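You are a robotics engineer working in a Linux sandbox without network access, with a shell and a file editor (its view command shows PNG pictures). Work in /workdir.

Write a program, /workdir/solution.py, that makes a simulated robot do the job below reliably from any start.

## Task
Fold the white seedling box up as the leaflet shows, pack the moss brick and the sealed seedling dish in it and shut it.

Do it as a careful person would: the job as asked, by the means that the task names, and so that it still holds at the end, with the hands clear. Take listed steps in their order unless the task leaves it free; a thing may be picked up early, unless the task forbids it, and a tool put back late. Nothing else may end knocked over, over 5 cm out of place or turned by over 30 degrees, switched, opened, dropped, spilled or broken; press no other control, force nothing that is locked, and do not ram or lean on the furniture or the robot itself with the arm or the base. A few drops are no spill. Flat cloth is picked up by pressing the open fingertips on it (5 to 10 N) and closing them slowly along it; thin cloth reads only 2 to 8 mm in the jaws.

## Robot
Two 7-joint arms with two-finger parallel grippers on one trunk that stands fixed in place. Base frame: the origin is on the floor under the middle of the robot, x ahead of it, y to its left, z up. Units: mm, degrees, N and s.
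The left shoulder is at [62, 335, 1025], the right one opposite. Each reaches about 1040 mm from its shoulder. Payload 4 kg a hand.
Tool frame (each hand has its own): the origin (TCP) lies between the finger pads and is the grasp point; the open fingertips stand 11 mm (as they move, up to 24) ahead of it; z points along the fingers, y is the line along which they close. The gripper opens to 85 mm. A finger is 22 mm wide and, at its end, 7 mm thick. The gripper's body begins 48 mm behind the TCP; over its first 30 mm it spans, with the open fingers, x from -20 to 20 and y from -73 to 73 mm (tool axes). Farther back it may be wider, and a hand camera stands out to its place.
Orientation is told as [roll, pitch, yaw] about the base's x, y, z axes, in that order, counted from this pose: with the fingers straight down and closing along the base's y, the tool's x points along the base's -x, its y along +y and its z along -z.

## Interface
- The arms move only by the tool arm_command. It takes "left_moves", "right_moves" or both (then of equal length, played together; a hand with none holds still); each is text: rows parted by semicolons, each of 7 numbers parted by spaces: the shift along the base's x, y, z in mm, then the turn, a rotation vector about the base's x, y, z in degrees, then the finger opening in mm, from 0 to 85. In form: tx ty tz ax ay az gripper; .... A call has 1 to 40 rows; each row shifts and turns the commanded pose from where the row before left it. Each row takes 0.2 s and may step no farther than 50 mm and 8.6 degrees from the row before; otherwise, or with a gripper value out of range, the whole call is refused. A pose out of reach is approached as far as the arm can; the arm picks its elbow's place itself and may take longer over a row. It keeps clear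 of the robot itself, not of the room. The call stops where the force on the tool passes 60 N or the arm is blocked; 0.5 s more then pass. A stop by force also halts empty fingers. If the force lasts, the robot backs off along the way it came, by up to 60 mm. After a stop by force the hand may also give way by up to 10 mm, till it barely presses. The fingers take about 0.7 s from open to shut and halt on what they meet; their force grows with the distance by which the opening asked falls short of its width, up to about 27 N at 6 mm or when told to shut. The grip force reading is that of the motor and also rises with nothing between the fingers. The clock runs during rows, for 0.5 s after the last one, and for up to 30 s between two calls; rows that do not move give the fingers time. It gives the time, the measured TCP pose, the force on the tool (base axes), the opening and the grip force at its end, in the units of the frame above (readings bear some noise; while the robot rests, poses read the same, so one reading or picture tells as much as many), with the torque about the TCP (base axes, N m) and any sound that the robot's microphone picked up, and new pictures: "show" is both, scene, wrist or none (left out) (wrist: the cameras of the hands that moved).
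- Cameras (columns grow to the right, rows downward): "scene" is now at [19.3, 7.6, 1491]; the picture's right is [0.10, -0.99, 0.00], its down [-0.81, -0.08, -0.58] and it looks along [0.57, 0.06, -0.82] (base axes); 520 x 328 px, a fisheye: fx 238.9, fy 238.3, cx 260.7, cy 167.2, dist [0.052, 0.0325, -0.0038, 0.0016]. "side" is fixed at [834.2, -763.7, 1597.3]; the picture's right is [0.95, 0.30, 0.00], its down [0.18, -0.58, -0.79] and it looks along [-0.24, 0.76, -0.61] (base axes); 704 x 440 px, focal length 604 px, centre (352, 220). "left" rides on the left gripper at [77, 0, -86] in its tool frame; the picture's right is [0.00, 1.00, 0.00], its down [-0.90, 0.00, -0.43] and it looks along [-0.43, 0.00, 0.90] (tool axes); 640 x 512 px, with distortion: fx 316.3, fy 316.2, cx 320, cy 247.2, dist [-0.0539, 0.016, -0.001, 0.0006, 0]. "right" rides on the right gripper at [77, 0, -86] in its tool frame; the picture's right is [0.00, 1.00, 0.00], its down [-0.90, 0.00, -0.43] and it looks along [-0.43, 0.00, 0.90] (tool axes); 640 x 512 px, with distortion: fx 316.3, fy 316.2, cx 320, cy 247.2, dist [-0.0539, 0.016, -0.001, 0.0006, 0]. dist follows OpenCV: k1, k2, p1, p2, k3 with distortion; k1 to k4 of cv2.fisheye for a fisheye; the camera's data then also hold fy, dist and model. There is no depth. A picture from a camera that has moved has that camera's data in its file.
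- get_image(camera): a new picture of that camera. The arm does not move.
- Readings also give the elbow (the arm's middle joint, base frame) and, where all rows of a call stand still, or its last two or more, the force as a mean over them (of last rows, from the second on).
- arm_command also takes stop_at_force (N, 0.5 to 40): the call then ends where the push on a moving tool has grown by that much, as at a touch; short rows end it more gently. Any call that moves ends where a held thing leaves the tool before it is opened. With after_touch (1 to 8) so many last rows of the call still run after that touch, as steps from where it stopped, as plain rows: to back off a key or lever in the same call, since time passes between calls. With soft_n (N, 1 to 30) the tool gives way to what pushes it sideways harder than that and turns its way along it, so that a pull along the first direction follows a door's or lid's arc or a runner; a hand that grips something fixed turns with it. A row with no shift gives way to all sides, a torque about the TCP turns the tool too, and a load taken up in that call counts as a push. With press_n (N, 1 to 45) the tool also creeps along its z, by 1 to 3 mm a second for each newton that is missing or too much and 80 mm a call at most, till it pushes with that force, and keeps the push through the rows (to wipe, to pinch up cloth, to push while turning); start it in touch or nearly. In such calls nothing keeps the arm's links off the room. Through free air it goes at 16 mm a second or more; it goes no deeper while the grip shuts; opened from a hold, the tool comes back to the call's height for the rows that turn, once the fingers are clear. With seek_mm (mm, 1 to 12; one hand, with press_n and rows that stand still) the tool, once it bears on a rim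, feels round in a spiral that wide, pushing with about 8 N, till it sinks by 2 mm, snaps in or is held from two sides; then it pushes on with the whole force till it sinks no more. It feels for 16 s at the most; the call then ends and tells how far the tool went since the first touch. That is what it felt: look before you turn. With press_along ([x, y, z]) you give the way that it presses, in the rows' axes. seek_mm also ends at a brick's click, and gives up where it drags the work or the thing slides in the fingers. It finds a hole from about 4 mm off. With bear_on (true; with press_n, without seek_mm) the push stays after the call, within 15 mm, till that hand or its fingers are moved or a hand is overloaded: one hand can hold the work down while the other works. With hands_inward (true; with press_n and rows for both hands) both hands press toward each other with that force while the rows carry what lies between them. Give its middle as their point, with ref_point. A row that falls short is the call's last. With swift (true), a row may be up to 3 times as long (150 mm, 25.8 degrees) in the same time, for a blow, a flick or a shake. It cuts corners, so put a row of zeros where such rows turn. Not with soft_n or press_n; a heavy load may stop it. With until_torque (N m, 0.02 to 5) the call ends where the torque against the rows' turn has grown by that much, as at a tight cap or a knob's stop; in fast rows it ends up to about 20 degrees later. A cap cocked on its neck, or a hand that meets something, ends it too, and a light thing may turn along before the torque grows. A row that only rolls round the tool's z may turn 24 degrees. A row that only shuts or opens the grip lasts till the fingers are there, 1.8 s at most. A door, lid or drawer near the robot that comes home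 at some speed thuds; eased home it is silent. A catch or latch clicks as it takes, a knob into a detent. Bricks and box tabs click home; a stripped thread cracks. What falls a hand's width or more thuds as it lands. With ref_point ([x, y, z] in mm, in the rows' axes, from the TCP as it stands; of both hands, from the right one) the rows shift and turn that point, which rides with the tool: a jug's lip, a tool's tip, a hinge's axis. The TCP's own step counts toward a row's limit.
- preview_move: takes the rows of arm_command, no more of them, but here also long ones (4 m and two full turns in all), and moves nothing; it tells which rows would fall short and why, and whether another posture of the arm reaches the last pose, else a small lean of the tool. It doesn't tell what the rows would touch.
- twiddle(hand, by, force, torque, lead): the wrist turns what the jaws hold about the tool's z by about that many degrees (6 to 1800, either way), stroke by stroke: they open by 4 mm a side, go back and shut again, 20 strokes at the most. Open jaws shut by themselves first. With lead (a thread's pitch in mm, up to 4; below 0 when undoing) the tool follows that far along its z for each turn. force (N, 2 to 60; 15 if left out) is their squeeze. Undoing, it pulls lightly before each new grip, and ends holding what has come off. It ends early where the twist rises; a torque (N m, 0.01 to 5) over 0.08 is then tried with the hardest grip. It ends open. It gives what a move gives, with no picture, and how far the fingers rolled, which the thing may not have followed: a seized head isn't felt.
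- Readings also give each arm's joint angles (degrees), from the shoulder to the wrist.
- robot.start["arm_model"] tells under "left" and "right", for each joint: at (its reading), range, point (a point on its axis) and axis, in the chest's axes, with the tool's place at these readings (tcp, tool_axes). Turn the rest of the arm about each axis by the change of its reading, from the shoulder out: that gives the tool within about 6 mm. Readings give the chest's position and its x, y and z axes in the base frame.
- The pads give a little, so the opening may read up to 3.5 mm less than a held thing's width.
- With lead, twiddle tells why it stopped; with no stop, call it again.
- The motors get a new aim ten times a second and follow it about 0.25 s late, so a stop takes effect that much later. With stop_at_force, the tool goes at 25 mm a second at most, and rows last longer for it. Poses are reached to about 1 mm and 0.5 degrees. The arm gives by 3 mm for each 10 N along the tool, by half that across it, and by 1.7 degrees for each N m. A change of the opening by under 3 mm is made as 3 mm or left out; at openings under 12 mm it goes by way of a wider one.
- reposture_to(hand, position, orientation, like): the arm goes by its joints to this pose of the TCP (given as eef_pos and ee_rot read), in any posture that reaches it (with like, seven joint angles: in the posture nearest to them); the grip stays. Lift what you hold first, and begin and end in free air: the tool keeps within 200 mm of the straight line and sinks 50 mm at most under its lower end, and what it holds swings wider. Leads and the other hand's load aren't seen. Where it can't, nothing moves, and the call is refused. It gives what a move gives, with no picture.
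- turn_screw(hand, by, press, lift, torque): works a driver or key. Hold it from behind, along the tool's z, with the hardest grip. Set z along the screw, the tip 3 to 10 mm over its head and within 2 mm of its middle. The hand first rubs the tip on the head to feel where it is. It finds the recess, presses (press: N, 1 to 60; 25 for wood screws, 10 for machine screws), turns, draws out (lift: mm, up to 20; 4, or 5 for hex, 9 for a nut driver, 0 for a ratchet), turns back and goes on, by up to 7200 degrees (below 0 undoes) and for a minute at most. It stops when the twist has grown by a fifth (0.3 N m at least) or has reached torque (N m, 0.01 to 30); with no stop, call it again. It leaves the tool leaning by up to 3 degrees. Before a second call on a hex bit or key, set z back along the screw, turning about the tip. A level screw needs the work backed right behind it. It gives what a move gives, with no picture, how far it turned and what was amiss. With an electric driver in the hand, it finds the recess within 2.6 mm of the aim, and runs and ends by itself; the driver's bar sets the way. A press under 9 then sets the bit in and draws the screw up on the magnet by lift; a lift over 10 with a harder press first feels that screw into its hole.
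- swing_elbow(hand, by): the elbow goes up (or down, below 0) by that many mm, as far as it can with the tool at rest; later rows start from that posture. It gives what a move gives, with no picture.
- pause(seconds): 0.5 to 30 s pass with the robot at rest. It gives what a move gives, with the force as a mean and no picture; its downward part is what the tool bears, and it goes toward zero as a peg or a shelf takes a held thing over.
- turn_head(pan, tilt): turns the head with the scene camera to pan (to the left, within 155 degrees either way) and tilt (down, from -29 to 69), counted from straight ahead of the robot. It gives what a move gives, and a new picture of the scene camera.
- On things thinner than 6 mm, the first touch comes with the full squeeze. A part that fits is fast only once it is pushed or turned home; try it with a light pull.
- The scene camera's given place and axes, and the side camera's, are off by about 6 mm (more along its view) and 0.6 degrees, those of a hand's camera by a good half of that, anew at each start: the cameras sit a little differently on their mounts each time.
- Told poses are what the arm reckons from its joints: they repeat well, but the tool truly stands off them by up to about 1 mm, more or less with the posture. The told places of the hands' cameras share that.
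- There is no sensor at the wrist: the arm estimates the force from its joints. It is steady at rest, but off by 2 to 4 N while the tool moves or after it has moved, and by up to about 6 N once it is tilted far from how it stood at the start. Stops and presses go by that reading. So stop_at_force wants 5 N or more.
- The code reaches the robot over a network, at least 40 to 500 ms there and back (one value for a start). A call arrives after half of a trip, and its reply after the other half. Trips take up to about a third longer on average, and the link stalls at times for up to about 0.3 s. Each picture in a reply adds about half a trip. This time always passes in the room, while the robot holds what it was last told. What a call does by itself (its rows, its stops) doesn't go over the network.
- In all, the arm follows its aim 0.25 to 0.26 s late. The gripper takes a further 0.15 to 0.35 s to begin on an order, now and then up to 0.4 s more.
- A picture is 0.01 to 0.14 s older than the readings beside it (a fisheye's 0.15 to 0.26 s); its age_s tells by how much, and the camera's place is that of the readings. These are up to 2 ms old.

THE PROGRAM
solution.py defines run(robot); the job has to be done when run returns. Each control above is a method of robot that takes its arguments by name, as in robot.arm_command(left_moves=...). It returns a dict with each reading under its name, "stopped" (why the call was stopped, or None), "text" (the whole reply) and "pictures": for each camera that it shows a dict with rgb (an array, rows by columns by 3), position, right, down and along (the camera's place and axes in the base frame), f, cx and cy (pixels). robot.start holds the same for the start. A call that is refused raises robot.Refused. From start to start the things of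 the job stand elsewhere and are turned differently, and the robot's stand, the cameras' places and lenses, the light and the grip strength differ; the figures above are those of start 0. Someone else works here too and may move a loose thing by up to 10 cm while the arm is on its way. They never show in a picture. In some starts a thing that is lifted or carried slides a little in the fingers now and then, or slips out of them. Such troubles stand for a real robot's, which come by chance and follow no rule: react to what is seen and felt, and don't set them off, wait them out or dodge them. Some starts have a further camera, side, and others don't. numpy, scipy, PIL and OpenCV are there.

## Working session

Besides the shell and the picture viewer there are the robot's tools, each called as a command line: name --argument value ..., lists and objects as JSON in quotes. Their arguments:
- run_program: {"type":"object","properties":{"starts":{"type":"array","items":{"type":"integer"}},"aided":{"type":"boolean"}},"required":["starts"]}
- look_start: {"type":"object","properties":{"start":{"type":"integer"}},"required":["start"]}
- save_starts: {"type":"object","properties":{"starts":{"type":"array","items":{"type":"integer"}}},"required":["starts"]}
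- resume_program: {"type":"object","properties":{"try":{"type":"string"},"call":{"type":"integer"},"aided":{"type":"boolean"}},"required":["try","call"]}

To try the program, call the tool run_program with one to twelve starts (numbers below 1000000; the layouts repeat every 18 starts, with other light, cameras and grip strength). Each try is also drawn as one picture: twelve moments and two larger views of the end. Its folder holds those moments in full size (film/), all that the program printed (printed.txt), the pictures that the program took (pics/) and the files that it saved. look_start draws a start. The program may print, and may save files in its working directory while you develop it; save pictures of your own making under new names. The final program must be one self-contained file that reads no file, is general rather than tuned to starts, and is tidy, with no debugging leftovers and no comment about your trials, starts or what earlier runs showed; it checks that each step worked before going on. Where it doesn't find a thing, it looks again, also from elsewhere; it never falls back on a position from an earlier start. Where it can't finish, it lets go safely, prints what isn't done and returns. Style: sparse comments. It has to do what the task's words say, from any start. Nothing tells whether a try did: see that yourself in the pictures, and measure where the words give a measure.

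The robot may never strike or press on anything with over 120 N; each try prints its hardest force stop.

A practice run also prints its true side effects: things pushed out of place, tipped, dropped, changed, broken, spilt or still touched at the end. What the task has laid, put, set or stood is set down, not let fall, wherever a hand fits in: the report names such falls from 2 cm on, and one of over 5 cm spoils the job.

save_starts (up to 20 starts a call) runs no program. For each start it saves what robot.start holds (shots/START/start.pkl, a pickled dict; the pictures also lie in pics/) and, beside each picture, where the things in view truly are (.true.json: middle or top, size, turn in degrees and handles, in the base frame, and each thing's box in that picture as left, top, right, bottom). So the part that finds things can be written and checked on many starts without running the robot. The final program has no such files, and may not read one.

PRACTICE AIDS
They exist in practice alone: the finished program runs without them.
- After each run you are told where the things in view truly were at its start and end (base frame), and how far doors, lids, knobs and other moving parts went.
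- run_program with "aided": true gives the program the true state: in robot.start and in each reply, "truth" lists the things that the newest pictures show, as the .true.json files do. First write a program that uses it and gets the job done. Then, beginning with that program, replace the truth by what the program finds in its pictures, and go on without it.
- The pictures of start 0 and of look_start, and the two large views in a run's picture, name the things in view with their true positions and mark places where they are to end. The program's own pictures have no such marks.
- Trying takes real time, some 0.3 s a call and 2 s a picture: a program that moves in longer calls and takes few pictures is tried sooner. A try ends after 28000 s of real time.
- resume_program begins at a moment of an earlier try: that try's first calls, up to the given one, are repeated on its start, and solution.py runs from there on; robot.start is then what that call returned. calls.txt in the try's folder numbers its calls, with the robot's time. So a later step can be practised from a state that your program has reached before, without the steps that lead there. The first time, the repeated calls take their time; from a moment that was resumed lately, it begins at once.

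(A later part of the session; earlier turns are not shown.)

```bash
cd /workdir; cat src/a_base.py src/b_arms.py src/c_box.py
```

```text
"""Fold the seedling box, pack the moss brick and the dish, and shut the lid.

Box frame: origin on the table under the middle of the box's floor, u to its right,
v toward the lid, z up. Units are mm, degrees and N.
"""
import copy
import re
from collections import Counter, namedtuple

import cv2
import numpy as np
from scipy import ndimage
from scipy.spatial.transform import Rotation

X, Y, Z = np.eye(3)
SIDE = {'right': 1, 'left': -1}
OTHER = {'right': 'left', 'left': 'right'}
TABLE = 740.0

Pose = namedtuple('Pose', 'p R g')


class Trouble(Exception):
    """A step did not go as it should."""


def unit(v):
    v = np.asarray(v, float)
    return v / np.linalg.norm(v, axis=-1, keepdims=True)


def cs(angle):
    return np.cos(np.radians(angle)), np.sin(np.radians(angle))


def wrap(angle, period=360):
    return (angle + period / 2) % period - period / 2


def excess(value, limit, scale):
    return (np.maximum(value - limit, 0) / scale) ** 2


def heading(v):
    return np.degrees(np.arctan2(v[..., 1], v[..., 0]))


def turned(vector):
    return Rotation.from_rotvec(np.array(vector, float), degrees=True).as_matrix()


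def turn_between(R0, R1):
    return Rotation.from_matrix(R1 @ R0.T).as_rotvec(degrees=True)


def spin(angle):
    c, s = cs(angle)
    return np.array([[c, -s, 0], [s, c, 0], [0, 0, 1]])


# ---------------------------------------------------------------- arms

DOWN = np.diag([1.0, -1.0, -1.0])
RPY_ZERO = np.diag([-1.0, 1.0, -1.0])
OUTER, INNER, MIDDLE = (11, 0, 0), (-11, 0, 0), (0, 0, 0)  # fingertip edges: camera side, far side
CAMERA = np.array([77, 0, -86])
SWIVEL = 30


def tool(azimuth, lean_u=0, lean_v=0):
    """Fingers down, camera toward `azimuth`, wrist leaning toward +u and +v."""
    return turned(-lean_v * X) @ turned(lean_u * Y) @ spin(azimuth) @ DOWN


def tool_angles(R):
    lean_u = np.degrees(np.arcsin(-R[0, 2]))
    lean_v = np.degrees(np.arctan2(-R[1, 2], -R[2, 2]))
    return np.array([heading(DOWN @ tool(0, lean_u, lean_v).T @ R[:, 0]), lean_u, lean_v])


def finger_reach(opening):
    """How far the fingertips stand ahead of the TCP."""
    return np.sqrt(57.5 ** 2 - (opening / 2 - 5.5) ** 2) - 33


def hand_spheres(pose):
    """The gripper, its camera and the wrist as rows of x, y, z, radius."""
    p, R, g = pose
    tip, half = finger_reach(min(g, 85)), g / 2
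    chains = [[(0, s * (half + 3), tip - 4, 12), (0, s * (half + 8), tip - 38, 15), (0, s * (half / 3 + 42), -62, 23)] for s in (-1, 1)]
    chains += [[(0, 0, -80, 36), (0, 0, -190, 48), (0, 0, -310, 55)]]
    spheres = np.vstack([np.linspace(a, b, 4) for chain in chains for a, b in zip(chain, chain[1:])] + [(84, 0, -98, 27)])
    return np.c_[p + spheres[:, :3] @ R.T, spheres[:, 3]]


class Frame:
    """A frame on the table, mirrored so that hand `a` works on its +u side and `b` on the other."""

    def __init__(self, place, a='right'):
        self.a, self.b = a, OTHER[a]
        self.origin = np.array([place[0], place[1], TABLE])
        self.axes = spin(place[2]) @ np.diag([SIDE[a], 1, 1])

    def __call__(self, u, v, z, R, g=0, edge=MIDDLE):
        """The pose that puts this edge of the fingertips at (u, v, z)."""
        offset = R @ (np.array(edge, float) + finger_reach(g) * Z)
        return Pose(self.origin + self.axes @ (np.array([u, v, z], float) - offset),
                    self.axes @ R @ np.diag([1, SIDE[self.a], 1]), g)

    def way(self, u, v, z):
        return self.axes @ np.array([u, v, z], float)

    def local(self, point):
        return self.axes.T @ (point - self.origin)


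class Linkage:
    """Kinematics of one arm."""

    def __init__(self, model, chest, side):
        self.side = side
        self.zero, self.range = np.array(model['at']), np.array(model['range'])
        self.points, self.axes = np.array(model['point']) + chest, np.array(model['axis'])
        self.tcp, self.R = np.array(model['tcp']) + chest, np.array(model['tool_axes']).T
        self.shoulder = self.points[1]
        self.upper, self.fore, self.hand = np.linalg.norm(
            np.diff([*self.points[1::2], self.tcp], axis=0), axis=1)

    def forward(self, q):
        R, t, points, axes = np.eye(3), np.zeros(3), [], []
        for point, axis, angle in zip(self.points, self.axes, q - self.zero):
            points.append(R @ point + t)
            axes.append(R @ axis)
            Q = turned(unit(axis) * angle)
            t, R = t + R @ (point - Q @ point), R @ Q
        return R @ self.tcp + t, R @ self.R, np.array(points), np.array(axes)

    def circle(self, wrist):
        along = unit(wrist - self.shoulder)
        up = unit(Z - along[..., 2:] * along)
        return along, up, self.side * np.cross(along, up)

    def swivel(self, q):
        """The elbow's angle outward from straight above the line from shoulder to wrist."""
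        points = self.forward(q)[2]
        _, up, out = self.circle(points[5])
        arm = points[3] - self.shoulder
        return np.degrees(np.arctan2(arm @ out, arm @ up))

    def posture(self, p, R):
        """Wrist, elbow, stretch and last joint's angle for TCP poses, with the elbow a little out."""
        wrist = p - self.hand * R[..., 2]
        stretch = np.linalg.norm(wrist - self.shoulder, axis=-1)
        along, up, out = self.circle(wrist)
        d = np.minimum(stretch, self.upper + self.fore - 1)[..., None]
        ahead = (self.upper ** 2 - self.fore ** 2 + d ** 2) / (2 * d)
        c, s = cs(SWIVEL)
        elbow = self.shoulder + ahead * along + np.sqrt(np.maximum(self.upper ** 2 - ahead ** 2, 0)) * (c * up + s * out)
        fore = wrist - elbow
        roll = np.degrees(np.arctan2((fore * R[..., 1]).sum(-1), (fore * R[..., 0]).sum(-1)))
        return wrist, elbow, stretch, self.side * roll

    def strain(self, p, R):
        """How awkward TCP poses are: 0 is easy, from about 1 on the arm is near a limit."""
        wrist, _, stretch, roll = self.posture(p, R)
        return (excess(stretch, 675, 45) + excess(stretch, 718, 8) + excess(np.abs(roll), 135, 30) + excess(np.abs(roll), 165, 8)
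                + excess(-stretch, -340, 60) + excess(-wrist[..., 0], -255, 45) + excess(self.side * wrist[..., 1], 150, 120))

    def within_reach(self, pose):
        """The pose, drawn level toward the shoulder if it is too far."""
        wrist, _, stretch, _ = self.posture(pose.p, pose.R)
        return pose._replace(p=pose.p + 1.3 * max(0, stretch - 720) * unit((self.shoulder - wrist) * [1, 1, 0]))

    def solve(self, p, R, q):
        q = np.array(q, float)
        for _ in range(60):
            tcp, axes_now, points, axes = self.forward(q)
            swivel = self.swivel(q)
            miss = np.r_[(p - tcp) / 300, np.radians(turn_between(axes_now, R)), np.radians(SWIVEL - swivel)]
            if np.abs(miss).max() < 2e-3:
                return q if np.all((q > self.range[:, 0]) & (q < self.range[:, 1])) else None
            slope = [10 * (self.swivel(q + 0.1 * d) - swivel) for d in np.eye(7)[:4]] + [0, 0, 0]
            J = np.vstack([np.cross(axes, tcp - points).T / 300, axes.T, slope])
            step = np.degrees(J.T @ np.linalg.solve(J @ J.T + 1e-3 * np.eye(7), miss))
            q += step * min(1, 20 / np.abs(step).max())
        return None


class Arms:
    """Keeps the commanded poses and turns waypoints into rows."""

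    def __init__(self, robot):
        self.robot, self.reply = robot, robot.start
        chest = np.array(self.reply['chest position'])
        self.linkage = {h: Linkage(robot.start['arm_model'][h], chest, SIDE[h]) for h in SIDE}
        self.doubt = dict.fromkeys(SIDE, 0.2)
        self.aim = {h: self.measured(h)._replace(g=min(85.0, self.width(h))) for h in SIDE}

    def measured(self, h):
        R = Rotation.from_euler('xyz', self.reply[h + '_ee_rot'], degrees=True).as_matrix() @ RPY_ZERO
        return Pose(np.array(self.reply[h + '_eef_pos']), R, self.width(h))

    def width(self, h):
        return self.reply[h + '_grip_width']

    def force(self, h):
        return np.array(self.reply[h + '_ft_force'])

    def joints(self, h):
        return np.array(self.reply[h + '_joint angles'])

    def spheres(self):
        spheres = []
        for h in SIDE:
            shoulder, elbow, wrist = np.c_[self.linkage[h].forward(self.joints(h))[2][1::2], [60, 60, 55]]
            spheres += [hand_spheres(self.measured(h)), np.linspace(shoulder, elbow, 7), np.linspace(elbow, wrist, 6)]
        return np.vstack(spheres)

    def tip(self, h, edge=MIDDLE):
        p, R, g = self.measured(h)
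        return p + R @ (np.array(edge) + finger_reach(min(g, 85)) * Z)

    def shifted(self, h, by=(0, 0, 0), g=None):
        p, R, now = self.aim[h]
        return Pose(p + by, R, now if g is None else g)

    def anchor(self, h):
        """Take the measured pose as the commanded one, which the robot has changed by itself."""
        self.aim[h] = self.measured(h)._replace(g=self.aim[h].g)
        self.doubt[h] = 100.0

    def settle(self, h):
        """In free air the measured place tells the commanded one."""
        gain = self.doubt[h] / (self.doubt[h] + 0.2)
        self.aim[h] = self.shifted(h, gain * (self.measured(h).p - self.aim[h].p))
        self.doubt[h] = max(0.1, (1 - gain) * self.doubt[h])

    def rows(self, paths, step):
        rows = []
        now = {h: self.aim[h] for h in paths}
        for k in range(max(map(len, paths.values()))):
            goal = {h: path[min(k, len(path) - 1)] for h, path in paths.items()}
            leg = {h: np.r_[goal[h].p - now[h].p, turn_between(now[h].R, goal[h].R)] for h in paths}
            size = max(max(np.linalg.norm(d[:3]) / step, np.linalg.norm(d[3:]) / 8) for d in leg.values())
            n = max(1, int(np.ceil(size - 1e-6)))
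            rows += [(k, {h: np.r_[leg[h] / n, goal[h].g] for h in paths})] * n
            now = goal
        return rows

    def play(self, paths, step=45, carrying=False, **options):
        """Run waypoints for one or both hands. True if a force that was asked for ended the move."""
        rows = self.rows(paths, step)
        for first in range(0, len(rows), 40):
            batch = rows[first:first + 40]
            moves = {h + '_moves': ';'.join(' '.join('%.3f' % x for x in row[h]) for _, row in batch) for h in paths}
            self.reply = self.robot.arm_command(**moves, **options)
            stopped = self.reply['stopped']
            last = re.search(r'row (\d+)', stopped or '')
            batch = batch[:int(last.group(1))] if last else batch
            for h in paths:
                p, R, _ = self.aim[h]
                for _, row in batch:
                    p, R = p + row[h][:3], turned(row[h][3:6]) @ R
                self.aim[h] = Pose(p, R, batch[-1][1][h][6])
                if 'press_n' in options:
                    self.aim[h], self.doubt[h] = self.aim[h]._replace(p=self.measured(h).p), 100.0
            short = re.search(r'short by ([\d.]+) mm', self.reply['text'])
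            if not stopped and not short:
                continue
            for h in paths:
                self.anchor(h)
            if stopped and 'as much as was asked' in stopped:
                return True
            if stopped and 'left the tool' in stopped and not carrying:
                rest = {h: path[min(batch[-1][0], len(path) - 1):] for h, path in paths.items()}
                return self.play(rest, step, **options)
            raise Trouble(stopped or 'a pose is out of reach')
        return False

    def move(self, h, *path, **options):
        return self.play({h: path}, **options)

    def free(self, h, *path, **options):
        """A move that ends in free air."""
        self.move(h, *path, **options)
        self.settle(h)

    def grip(self, h, opening, **options):
        self.move(h, *[self.shifted(h, g=opening)] * 3, **options)

    def bear(self, h, force):
        self.move(h, *[self.aim[h]] * 4, press_n=force, press_along=[0, 0, -1], bear_on=True)

    def route(self, h, goal, height):
        """Up to `height`, across and down, rolling the way that the last joint allows."""
        start = self.aim[h]
        first, change = tool_angles(start.R), tool_angles(goal.R) - tool_angles(start.R)
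        roll = SIDE[h] * (self.linkage[h].posture(goal.p, goal.R)[3] - self.joints(h)[6])
        change[0] = roll + wrap(change[0] - roll)
        p0, p1 = [np.r_[q.p[:2], max(q.p[2], TABLE + height + 24)] for q in (start, goal)]
        across = [Pose(p0 + (p1 - p0) * t, tool(*first + change * t), goal.g) for t in (0.25, 0.5, 0.75, 1)]
        return [*map(self.linkage[h].within_reach, [start._replace(p=p0), *across]), goal]

    def travel(self, goals, height=0, **options):
        self.play({h: self.route(h, goal, height) for h, goal in goals.items()}, **options)
        for h in goals:
            self.settle(h)

    def park(self, *hands):
        poses = {h: Frame((410, 0, -90), h)(390, 0, 300, tool(5, 14), 85) for h in hands}
        self.travel(poses, 200)
        for h in hands:
            self.mind_elbow(h)

    def viewpoint(self, h, target, azimuth, distance):
        """An easy pose from which the hand's camera sees the target clear of the fingers."""
        leans = np.array([(u, v) for u in range(-40, 41, 10) for v in range(-40, 41, 10)])
        R = np.array([tool(azimuth, *lean) for lean in leans])
        p = target - R @ (CAMERA + distance * unit([-0.3, 0, 1]))
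        best = np.argmin(self.linkage[h].strain(p, R) + (leans ** 2).sum(1) / 2500)
        return Pose(p[best], R[best], 85)

    def mind_elbow(self, h):
        """Bring an elbow that has wandered back to a little outward."""
        if 5 < self.linkage[h].swivel(self.joints(h)) < 75:
            return
        p, R, _ = self.aim[h]
        q = self.linkage[h].solve(p, R, self.joints(h))
        if q is None:
            return
        rpy = Rotation.from_matrix(R @ RPY_ZERO).as_euler('xyz', degrees=True)
        try:
            self.reply = self.robot.reposture_to(hand=h, position=p.tolist(), orientation=rpy.tolist(), like=q.tolist())
        except self.robot.Refused:
            return
        if self.reply['stopped']:
            self.anchor(h)
        else:
            self.doubt[h] = 0.2


# ---------------------------------------------------------------- the box

HALF_U, HALF_V, WALL, RIDGE, INNER_WALL = 86.5, 66.5, 41.0, 7.0, 38.0
LID_U, LID, WING, FLAP, TAB, CARD = 82.0, 122.8, 33.0, 32.7, 3.0, 2.8
LID_FOLD = HALF_V + WALL
FLAP_FOLD = LID_FOLD + LID

Panel = namedtuple('Panel', 'parent fold outward corners cut')


def blank_panels():
    """Each panel as it lies flat: its fold, its corners and which of its edges are cut."""
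    def whole(parent, fold, outward, half, cut):
        corners = half + [(-u, v) for u, v in half[::-1]]
        return Panel(parent, fold, outward, corners, cut + cut[-2::-1] + '0')

    panels = {
        'floor': whole(None, (0, 0), (0, 1), [(HALF_U, -HALF_V), (HALF_U, HALF_V)], '00'),
        'front': whole('floor', (0, -HALF_V), (0, -1), [(87.3, -HALF_V), (87.3, -107.5)], '10'),
        'top': whole('front', (0, -107.5), (0, -1), [(85, -107.5), (85, -114.5)], '00'),
        'inner': whole('top', (0, -114.5), (0, -1), [(83, -114.5), (80, -152.5)], '11'),
        'back': whole('floor', (0, HALF_V), (0, 1), [(HALF_U, HALF_V), (HALF_U, LID_FOLD)], '10'),
        'lid': whole('back', (0, LID_FOLD), (0, 1), [(LID_U, LID_FOLD), (LID_U, FLAP_FOLD)], '00'),
        'flap': whole('lid', (0, FLAP_FOLD), (0, 1), [(77, FLAP_FOLD), (66, FLAP_FOLD + FLAP)], '11'),
    }
    for h, s in SIDE.items():
        def half(parent, fold, outward, corners, cut):
            return Panel(parent, (s * fold[0], fold[1]), (s * outward[0], outward[1]),
                         [(s * u, v) for u, v in corners], cut)
        panels[h + ' side'] = half('floor', (HALF_U, 0), (1, 0), [
            (HALF_U, -63.2), (127.5, -63.2), (127.5, 63.2), (HALF_U, 63.2)], '0100')
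        panels[h + ' front ear'] = half(h + ' side', (0, -63.2), (0, -1), [
            (88.5, -63.2), (88.5, -115), (115.5, -115), (125.5, -95), (125.5, -63.2)], '11110')
        panels[h + ' back ear'] = half(h + ' side', (0, 63.2), (0, 1), [
            (88.5, 63.2), (88.5, 110.5), (117.5, 110.5), (125.5, 91), (125.5, 63.2)], '11110')
        panels[h + ' wing'] = half('lid', (LID_U, 0), (1, 0), [
            (LID_U, 112), (88, 114), (105, 130), (115, 150), (115, 211), (LID_U, 223)], '011110')
    return panels


PANELS = blank_panels()
NAMES = list(PANELS)
HINGES = NAMES[1:]
SLOTS = [[(s * u, v) for u, v in ((29.5, -62.5), (66, -62.5), (66, -58), (29.5, -58))] for s in (-1, 1)]

Item = namedtuple('Item', 'name length width slot')
BRICK, DISH = Item('moss brick', 75, 48, -33), Item('seedling dish', 54, 54, 42)
ITEM_HEIGHT = 17


def sides_of(corners):
    """Start, end and outward normal of each side of a convex polygon."""
    start = np.c_[corners, np.zeros(len(corners))]
    end = np.roll(start, -1, axis=0)
    normal = unit(np.cross(end - start, Z))
    return start, end, normal * np.sign(((start - start.mean(0)) * normal).sum(1, keepdims=True))


def edge_samples(spacing=5):
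    """Points along all edges: panel, place, outward normal, and the panel across the fold (-1 cut, -2 slot)."""
    rows = []

    def add(k, start, end, normal, across):
        length = np.linalg.norm(end - start)
        n = max(1, round((length - 4) / spacing))
        rows.extend((k, start + (end - start) * (2 + (length - 4) * (i + 0.5) / n) / length, normal, across) for i in range(n))

    for k, (name, panel) in enumerate(PANELS.items()):
        for start, end, normal, cut in zip(*sides_of(panel.corners), panel.cut):
            folds = [j for j, (other, p) in enumerate(PANELS.items()) if p.parent and name in (other, p.parent)
                     and max(abs((q[:2] - p.fold) @ p.outward) for q in (start, end)) < 0.1]
            if cut == '1':
                add(k, start, end, normal, -1)
            elif folds:
                add(k, start, end, normal, folds[0] if folds[0] != k else NAMES.index(panel.parent))
    for slot in SLOTS:
        for start, end, normal in zip(*sides_of(slot)):
            add(0, start, end, -normal, -2)
    panel, point, normal, across = (np.array(column) for column in zip(*rows))
    point[(point[:, 1] < -152) & (np.abs(np.abs(point[:, 0]) - 47) < 17), 1] -= TAB
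    return panel, point, normal, across


def half_planes():
    planes = np.zeros((len(PANELS), 6, 3))
    for k, panel in enumerate(PANELS.values()):
        start, _, normal = sides_of(panel.corners)
        planes[k, :len(start)] = np.c_[normal[:, :2], -(start * normal).sum(1)]
    return planes


def family(name):
    """The panel and all that hang on it."""
    return [name] + [kin for child, panel in PANELS.items() if panel.parent == name for kin in family(child)]


EDGE_PANEL, EDGE_POINT, EDGE_NORMAL, EDGE_ACROSS = edge_samples()
HALF_PLANES = half_planes()
LID_POINT = np.mgrid[-70:71:14, LID_FOLD + 12:FLAP_FOLD:14, 0:1].reshape(3, -1).T


class Box:
    """Where the box is and how far each panel is folded. Tipped, it lies on its back wall."""

    def __init__(self, place, angle=None, tipped=False):
        self.place = np.array([place[0], place[1], wrap(place[2])], float)
        self.angle = dict(angle or dict.fromkeys(HINGES, 0.0))
        self.tipped = tipped

    def but(self, place=None, angle=()):
        return Box(self.place if place is None else place, {**self.angle, **dict(angle)}, self.tipped)

    def locked(self):
        return self.angle['front'] > 78 and self.angle['top'] + self.angle['inner'] > 160

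    def frames(self):
        """For each panel, the turn and shift that take its flat mid-plane to the base frame."""
        frames = {'floor': np.eye(4)}
        for name in HINGES:
            parent, fold, outward = PANELS[name][:3]
            (c, s), out, hinge = cs(self.angle[name]), np.r_[outward, 0], np.eye(4)
            hinge[:3, :3] += (c - 1) * (np.outer(out, out) + np.outer(Z, Z)) + s * (np.outer(Z, out) - np.outer(out, Z))
            hinge[:3, 3] = (np.eye(3) - hinge[:3, :3])[:, :2] @ fold
            frames[name] = frames[parent] @ hinge
        base = np.eye(4)
        base[:3] = np.c_[spin(self.place[2]), [*self.place[:2], TABLE + CARD / 2]]
        if self.tipped:
            base = base @ np.linalg.inv(frames['back'])
        T = base @ np.array(list(frames.values()))
        return T[:, :3, :3], T[:, :3, 3]

    def points(self):
        """Points along the panels' edges and across the lid."""
        (R, t), k, lid = self.frames(), EDGE_PANEL[::3], NAMES.index('lid')
        return np.vstack([np.einsum('nij,nj->ni', R[k], EDGE_POINT[::3]) + t[k], LID_POINT @ R[lid].T + t[lid]])

    def height(self):
        return self.points()[:, 2].max() - TABLE

    def outside_tray(self, xy):
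        """How far these points are outside the walls."""
        return (np.abs((xy - self.place[:2]) @ spin(self.place[2])[:2, :2]) - [HALF_U, HALF_V]).max(-1)
```

```bash
cd /workdir; cat src/f_steps.py
```

```text
# ---------------------------------------------------------------- folding

TIP_CORNERS = np.array([[x, s * y, z] for x in (-11, 11) for s in (-1, 1) for y, z in ((7, 0), (13, -6))], float)


def first_corner(R, normal):
    """The corner of the shut fingertips that first meets a face with this normal."""
    return TIP_CORNERS[np.argmin(TIP_CORNERS @ R.T @ normal)]


def front_point(front, top, inner, along, off=1.5):
    """(v, z) of a point on the outside of the inner front wall."""
    v, z = -HALF_V, CARD / 2
    for angle, length in ((front, WALL), (front + top, RIDGE), (front + top + inner, along)):
        c, s = cs(angle)
        v, z = v - length * c, z + length * s
    return v - off * s, z - off * c


def lid_point(*parts):
    """(v, z) of a point on the outside of the lid or its flap, from (angle, length) of each panel."""
    v, z, total = HALF_V, CARD / 2, 0
    for angle, length in parts:
        total += angle
        c, s = cs(total)
        v, z = v + length * c, z + length * s
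    return np.array([v + CARD / 2 * s, z - CARD / 2 * c])


class Folder:
    """The folds, each written for hand `a` on the +u side of a mirrored frame."""

    def __init__(self, arms, eyes, planner):
        self.arms, self.eyes, self.planner = arms, eyes, planner

    @property
    def box(self):
        return self.eyes.box

    def frame(self, a):
        return Frame(self.box.place, a)

    def look(self, a, *hands):
        self.eyes.look(hands or SIDE, {})
        return self.frame(a)

    def hold(self, h, pose, force):
        """Come down on the card, feeling for anything in the way, and keep it pressed to the table."""
        self.arms.move(h, pose._replace(p=np.r_[pose.p[:2], self.arms.aim[h].p[2]]))
        if self.arms.move(h, pose, stop_at_force=12) and self.arms.measured(h).p[2] > pose.p[2] + 6:
            raise Trouble('something is under the holding hand')
        self.arms.bear(h, force)

    def pinned(self, a, *hands):
        """The frame of a box that is held; it must still be where the holding hand expected it."""
        before = self.box
        w = self.look(a, *hands)
        if shifted_by(before, self.box) > 14:
            raise Trouble('the box has been moved')
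        return w

    def let_go(self, h, rise=85):
        g = min(85, self.arms.aim[h].g + 8)
        self.arms.free(h, self.arms.shifted(h, 15 * Z, g), self.arms.shifted(h, rise * Z, g))

    def crease(self, h, at, width, start, end):
        """Raise a flat panel by its edge, then bend it to `end`. at(r, z, lean): r runs out from the fold."""
        arms = self.arms
        if start < 22:
            arms.move(h, at(width + 8, 70), at(width + 5, 8), at(width + 3.5, -4))
            arc = [at(3.5 + width * cs(t)[0], width * cs(t)[1]) for t in range(8, 49, 8)]
            inward = unit(at(0, 0).p - at(10, 0).p)
            arms.move(h, *[at(width + 3.5, -4)] * 2, *[at(width + 3.5, -3)] * 4, *arc, press_n=15, press_along=inward.tolist())
            arms.free(h, at(width + 12, 26))
        else:
            arms.move(h, at(width + 12, 70))

        def against(t):
            c, s = cs(t)
            if t <= 90:
                return at((width - 3 * c) * c + 1.5 * s, width * s - 11, max(0, t - 50) / 4)
            r = width - 11
            return at(r * c + 1.5 * s, 1.5 + r * s - 1.5 * c, np.clip(min((t - 50) / 4, (170 - t) / 2), 0, 20))

        arms.move(h, at(width + 8, 2), *map(against, range(20, end, 10)), against(end), against(end))
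        back = [against(t) for t in (150, 120, 100, 85) if t < end]
        arms.free(h, *back, at(15 if end > 160 else 40, 35, 15), at(40, 90, 10))

    def fold_side(self, side):
        (a, b, swing), w = self.planner.hands_for('sides', side), self.frame(side)
        holder = swing @ tool(180, -22)
        self.arms.travel({a: w(150, 0, 100, tool(0)), b: w(-35, 0, 90, holder, 50, OUTER)}, 85)
        w = self.look(side)
        self.hold(b, w(-35, 0, 7, holder, 50, OUTER), 36)
        w = self.pinned(side, a)
        self.crease(a, lambda r, z, lean=0: w(HALF_U + r, 0, z, tool(0, lean), 0, INNER),
                    WALL, self.box.angle[side + ' side'], 172)
        self.let_go(b)
        self.eyes.look(SIDE, {side + ' side': 88, side + ' front ear': -33, side + ' back ear': -33})

    def fold_ears(self, side):
        arms, (a, b, swing), w = self.arms, self.planner.hands_for('sides', side), self.frame(side)
        holder, R = swing @ tool(180, -25), tool(0, 10)
        arms.travel({a: w(125, 0, 100, R), b: w(-40, 0, 90, holder, 20, OUTER)}, 85)
        w = self.look(side)
        self.hold(b, w(-40, 0, 7, holder, 20, OUTER), 36)
        w = self.pinned(side, a)
        for end, name in ((-1, side + ' front ear'), (1, side + ' back ear')):
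            if self.box.angle[name] > 84:
                continue
            sweep = [(142, 95, 18), (90, 97, 14), (65, 90, 10), (50, 65, 9), (50, 42, 9), (58, 26, 9),
                     (67, 18, 9), (73, 16, 9), (73, 16, 9), (48, 14, 12), (44, 14, 30), (44, 14, 80)]
            arms.free(a, w(142, end * 95, 80, R), *[w(u, end * v, z, R) for u, v, z in sweep])
            self.note('ear', a)
        arms.free(a, *[w(u, 0, z, R, 0, INNER) for u, z in ((112, 80), (112, 28), (95, 28), (85, 28), (85, 28), (100, 30), (110, 100))])
        self.let_go(b)
        self.eyes.look(SIDE, {side + ' side': 88, side + ' front ear': 87, side + ' back ear': 87})

    def raise_front(self, a):
        """Pry the inner wall off the table, then lift the front wall by it."""
        arms, w = self.arms, self.frame(a)
        holder = tool(90, 0, 30)

        def at(v, z, lean=0):
            return w(0, v, z, tool(90, 0, -lean), 0, OUTER)

        arms.travel({w.a: at(-165, 100), w.b: w(0, 5, 100, holder, 44, OUTER)}, 90)
        w = self.look(a)
        self.hold(w.b, w(0, 5, 7, holder, 44, OUTER), 42)
        w = self.pinned(a)
        if self.box.angle['inner'] < 18:
            arms.move(a, at(-162, 8), at(-158, -3.5), at(-152, -3), at(-143, -2))
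            was = 0
            for angles, dip in (((0, 0, 0, 4, 10, 18, 26), 5), ((32, 38, 44, 50, 52), 32)):
                arc = [w.way(0, -39 * (cs(t)[0] - cs(was)[0]), 39 * (cs(t)[1] - cs(was)[1])) for t in angles]
                arms.move(a, *[arms.shifted(a, by) for by in arc], press_n=18,
                          press_along=w.way(0, cs(dip)[0], -cs(dip)[1]).tolist())
                was = angles[-1]
            arms.free(a, at(-156, 36), at(-180, 36))
            self.eyes.look([a], {'inner': 22})
            w = self.frame(a)

        rest = self.box.angle['inner']
        bent = 1.4 * rest + 6

        def lift(front, top, inner, back=0):
            if front + top + inner < 70:
                v, z = front_point(front, top, inner, INNER_WALL, 0) + 9 * np.array([cs(20)[1], -cs(20)[0]])
            else:
                v, z = front_point(front, top, inner, 31)
            return at(v - back, max(z, 8.5), 20)

        for q in [(0, 1, rest, 12), (0, 1, rest), (10, 5, bent - 3), *[(t, 7, bent) for t in (22, 34, 46, 58, 70, 80)],
                  (55, 4, rest + 6), (35, 2, rest, 10)]:
            arms.move(a, lift(*q))
            self.note('lift', a)
        arms.free(a, at(-150, 110, 10))
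        self.let_go(w.b, 90)
        self.eyes.look(SIDE, {'front': 32, 'inner': 20})

    def roll_front(self, a):
        """Roll the front wall over the ears, squeeze it flat and press its tabs into the slots."""
        arms, w = self.arms, self.frame(a)
        holder = spin(-50) @ tool(180, -25)
        arms.travel({a: w(50, -120, 110, tool(0, 12)), w.b: w(-30, 5, 100, holder, 24, OUTER)}, 90)
        w = self.look(a)
        self.hold(w.b, w(-30, 5, 7, holder, 24, OUTER), 36)
        w = self.pinned(a); w.origin += w.way(*OFFSET)

        def finger(v, z, back):
            return w(27, v, z, tool(0, 8, back))

        def wipe(top, inner, along, back, deep):
            c, s = cs(90 + top + inner)
            normal, R = np.array([0, -s, -c]), tool(0, 8, back)
            return finger(*front_point(90, top, inner, along, CARD / 2 - deep - R @ first_corner(R, normal) @ normal), back)

        def astride(inside, outside, z, back=0):
            gap = inside - outside
            return w(38, inside - gap / 2, z + gap / 2 * cs(back)[1], tool(0, 20, back), gap, OUTER)

        # The finger slides outward along the card: sliding inward bends the wrong crease.
        arms.move(a, finger(-165, 90, -10), finger(-160, 30, -18), finger(-138, 34, -18), finger(-118, 42, -15),
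                  finger(-98, 50, -9), finger(-82, 56, -3))
        for q in [(5, 22, 13, 0, 1), (13, 37, 17, 2, 3), (25, 42, 21, 6, 3.5), (37, 43, 25, 10, 3), (48, 42, 29, 13, 3)]:
            arms.move(a, wipe(*q)); self.note('wipe', a)
        arms.move(a, astride(-37, -37, 45, 12))
        for q in [(-36, -55, 44.5, 12), (-36, -68, 44, 12), (-35, -80, 44, 10), (-34, -77, 35, 3),
                  (-40, -75, 28), (-47, -73, 25), (-53, -71, 26), (-56, -69, 27)]:
            arms.move(a, astride(*q), astride(*q))
            self.note('straddle', a)
        arms.grip(a, 0)
        self.note('squeezed', a)
        if not 6 < arms.width(a) < 12:
            raise Trouble('the front wall is not between the fingers')
        self.let_go(w.b, 70)
        R = tool(90, -20)
        arms.free(w.b, w(-55, -60, 75, R), w(-55, -60, 54, R))
        arms.move(a, arms.shifted(a, -3 * Z))
        for force in (25, 45):
            arms.bear(w.b, force)
            self.note('press', w.b)
        arms.grip(a, 26)
        self.note('open', w.b)
        arms.free(w.b, arms.shifted(w.b, 50 * Z))
        arms.free(a, arms.shifted(a, w.way(20, 0, 75)))
        self.eyes.look(SIDE, {'front': 89, 'top': 90, 'inner': 89})

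    def raise_back(self, a):
        """Hold the back wall down and tip the tray up against it."""
        arms, w = self.arms, self.frame(a)
        holder, R = tool(90, 0, 36), tool(90, 0, -20)

        def on_front(angle, far=131, high=30):
            c, s = cs(angle)
            return w(0, HALF_V - far * c + high * s, CARD / 2 + far * s + high * c, R, 0, OUTER)

        arms.travel({w.a: on_front(0, 150, 100), w.b: w(0, 103, 90, holder, 40, OUTER)}, 90)
        w = self.look(a)
        self.hold(w.b, w(0, 103, 7, holder, 40, OUTER), 30)
        w = self.pinned(a)
        arms.free(a, on_front(0, 150, 70), on_front(0, 145), *[on_front(t) for t in range(0, 91, 5)], on_front(90),
                  *[on_front(t, 134) for t in (80, 70, 60, 50, 42)], on_front(40, 175))
        self.box.tipped = True
        self.let_go(w.b, 110)
        self.eyes.look(SIDE, {'back': 37})

    def fold_wing(self, side):
        (a, b, swing), w = self.planner.hands_for('wings', side), self.frame(side)
        holder = swing @ tool(180, -25)
        self.arms.travel({a: w(140, 180, 100, tool(0)), b: w(-35, 180, 90, holder, 30, OUTER)}, 85)
        w = self.look(side)
        self.hold(b, w(-35, 180, 7, holder, 30, OUTER), 36)
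        w = self.pinned(side, a)
        self.crease(a, lambda r, z, lean=0: w(LID_U + r, 180, z, tool(0, lean), 0, INNER),
                    WING, self.box.angle[side + ' wing'], 185)
        self.let_go(b)
        self.eyes.look(SIDE, {side + ' wing': 91})

    def fold_flap(self, a):
        """Only a light crease: the flap's spring is what keeps the lid shut."""
        w = self.frame(a)
        holder = tool(0, 30)
        self.arms.travel({w.b: w(-30, 270, 100, tool(90)), w.a: w(32, 155, 90, holder, 20, OUTER)}, 85)
        w = self.look(a)
        self.hold(w.a, w(32, 155, 7, holder, 20, OUTER), 36)
        w = self.pinned(a, w.b)
        self.crease(w.b, lambda r, z, lean=0: w(-18, FLAP_FOLD + r, z, tool(90, 0, lean), 0, INNER),
                    FLAP, self.box.angle['flap'], 100)
        self.arms.travel({w.b: w(-110, 220, 110, tool(135))})
        self.let_go(w.a)
        self.eyes.look(SIDE, {'flap': 47})

    def set_tray_down(self, h):
        arms, w = self.arms, self.frame(h)
        R = tool(90)
        arms.travel({h: w(0, 60, 160, R)}, 150)
        arms.move(h, w(0, 28, 60, R))
        arms.move(h, w(0, 28, 5, R), step=6)
        self.box.tipped = False
        arms.free(h, w(0, 0, 140, R))
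        self.look(h, h)

    def raise_lid(self, a):
        """Hand `a` holds the tray by a side while `b` brings the lid forward, till it holds it by its edge."""
        arms, w = self.arms, self.frame(a)
        R = tool(90, 0, 6)

        def on_side(out, g):
            return w(HALF_U, -35 - out * cs(25)[1], 26 + out * cs(25)[0], tool(270, 0, -25), g)

        def on_edge(back, lid, dv, dz):
            return w(-45, *lid_point((back, WALL), (lid, LID + 1.3)) + (dv, dz), R, 0, INNER)

        def behind(back, lid, along=110):
            return on_edge(back, lid, 0, -14) if back + lid < 89 else w(-45, *lid_point((back, WALL), (lid, along)), R, 0, INNER)

        arms.travel({a: on_side(90, 30), w.b: w(-60, 215, 200, R)}, 190)
        w = self.look(a)
        arms.move(a, on_side(40, 30))
        if arms.move(a, on_side(0, 30), stop_at_force=8):
            raise Trouble('a finger has come down on something')
        arms.grip(a, 0)
        if arms.width(a) < 0.8:
            raise Trouble('the side wall is not between the fingers')
        arms.move(a, arms.shifted(a, -4 * Z))
        back, lid = self.box.angle['back'], min(self.box.angle['lid'], 30)
        self.eyes.box = self.box.but(angle={'back': 45, 'lid': 30})
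        arms.move(w.b, on_edge(back, lid, 22, 40), on_edge(back, lid, 22, -14), *[behind(t, lid) for t in np.linspace(back, 87, 8)],
                  *[behind(90, t) for t in np.arange(lid, 37, 6)], behind(90, 37, 117), behind(90, 38, 125), *[on_edge(90, 38, -9, -0.5)] * 2)
        self.note('seated %.1f' % arms.width(a), w.b)
        arms.grip(a, 20)
        arms.free(a, on_side(40, 20), w(150, -100, 110, tool(270, 0, -25)))
        arms.move(w.b, on_edge(90, 44, -9, -0.5), on_edge(90, 50, -9, -0.5))
        self.note('50', w.b)

    def shut_lid(self, a):
        """One finger guides the flap in behind the front wall, the other presses the lid; hand `b` backs the box."""
        arms, w = self.arms, self.frame(a)

        def astride(v, z, lean=15):
            return w(44, v, z, tool(0, 6, -lean), 45, (0, 22.5, 0))

        def on_flap(lid, flap):
            return astride(*lid_point((90, WALL), (lid, LID), (flap, 22)))

        def backstop(v, z):
            return w(0, v, z, tool(90, 0, 12), 80, INNER)

        if self.box.angle['back'] + self.box.angle['lid'] < 140:
            self.raise_lid(a)
            w = self.frame(a)
            arms.travel({a: w(130, -60, 160, tool(0, 6, -15), 45)})
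            arms.move(a, astride(-48, 145), on_flap(51, 55))
            self.note('taken', a)
            arms.move(w.b, arms.shifted(w.b, w.way(0, 5, 20)), w(-45, 60, 140, tool(90, 0, 12), 80))
        else:
            arms.travel({a: astride(-60, 145), w.b: backstop(110, 140)}, 140)
            w = self.look(a)
        arms.move(w.b, backstop(90, 80), backstop(78, 32), backstop(67.5, 32))
        self.note('backstop', w.b)
        give, inward = 0, w.way(0, 1, 0)
        for q in [(56, 72), (62, 86), (66, 99), (69, 107), (69, 107), (72, 105), (75, 103)]:
            pose = on_flap(*q)
            arms.move(a, pose._replace(p=pose.p + give * inward))
            give = min(12, give + (pose.p - arms.measured(a).p + arms.measured(w.b).p - backstop(67.5, 32).p) @ inward)
            self.note('tuck %.1f' % give, a)
        arms.move(a, astride(give - 55, 49), astride(give / 2 - 57, 48, 8), astride(-58, 46, 0), astride(-59, 43, 0), stop_at_force=25)
        self.note('down', a)
        if arms.tip(a)[2] > TABLE + 49:
            raise Trouble('the flap is not inside the front wall')
        arms.play({a: [astride(-60, 60, 0), astride(-75, 150, 0)], w.b: [backstop(90, 40), backstop(100, 150)]})
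        self.eyes.look(SIDE, {'back': 88, 'lid': 92, 'flap': 87})

    def slide(self, shift):
        """Press a fingertip on the flat blank and draw it over the table. It lags behind the finger."""
        arms, start = self.arms, self.box.place
        h = 'left' if start[1] > 0 else 'right'

        def on_floor(z):
            return Pose(np.r_[laid_out(self.box.place[None], [(0, 54)])[0, 0], TABLE + finger_reach(0) + z], tool(-30 * SIDE[h]), 0)

        arms.park(OTHER[h])
        arms.travel({h: on_floor(90)}, 85)
        self.look(h, h)
        self.hold(h, on_floor(5), 15)
        arms.move(h, arms.shifted(h, shift), step=6, press_n=15)
        arms.free(h, arms.shifted(h, 140 * Z))
        self.eyes.box = self.box.but(self.box.place + 0.85 * shift)
        self.eyes.look([h], {}, 30)

    def drag(self, h, pinch, way):
        """Take the box by a raised side and draw it over the table."""
        arms = self.arms

        def on_side(place, out, g):
            p, R = (part[0] for part in carried(pinch, place[None]))
            return Pose(p - out * R[:, 2], R, g)

        arms.park(OTHER[h])
        arms.travel({h: on_side(self.box.place, 85, 30)}, max(85, self.box.height() + 15))
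        arms.mind_elbow(h)
        self.pinned(h, h)
        arms.move(h, on_side(self.box.place, 30, 30))
        if arms.move(h, on_side(self.box.place, 0, 30), stop_at_force=8):
            raise Trouble('a finger has come down on something')
        arms.grip(h, 0)
        if arms.width(h) < 0.8:
            raise Trouble('the side wall is not between the fingers')
        arms.move(h, *[on_side(place, 0, 0) for place in way], step=20)
        arms.grip(h, 30)
        arms.free(h, on_side(way[-1], 30, 30), on_side(way[-1], 85, 30))
        self.eyes.box = self.box.but(way[-1])
        self.look(h, h)
```

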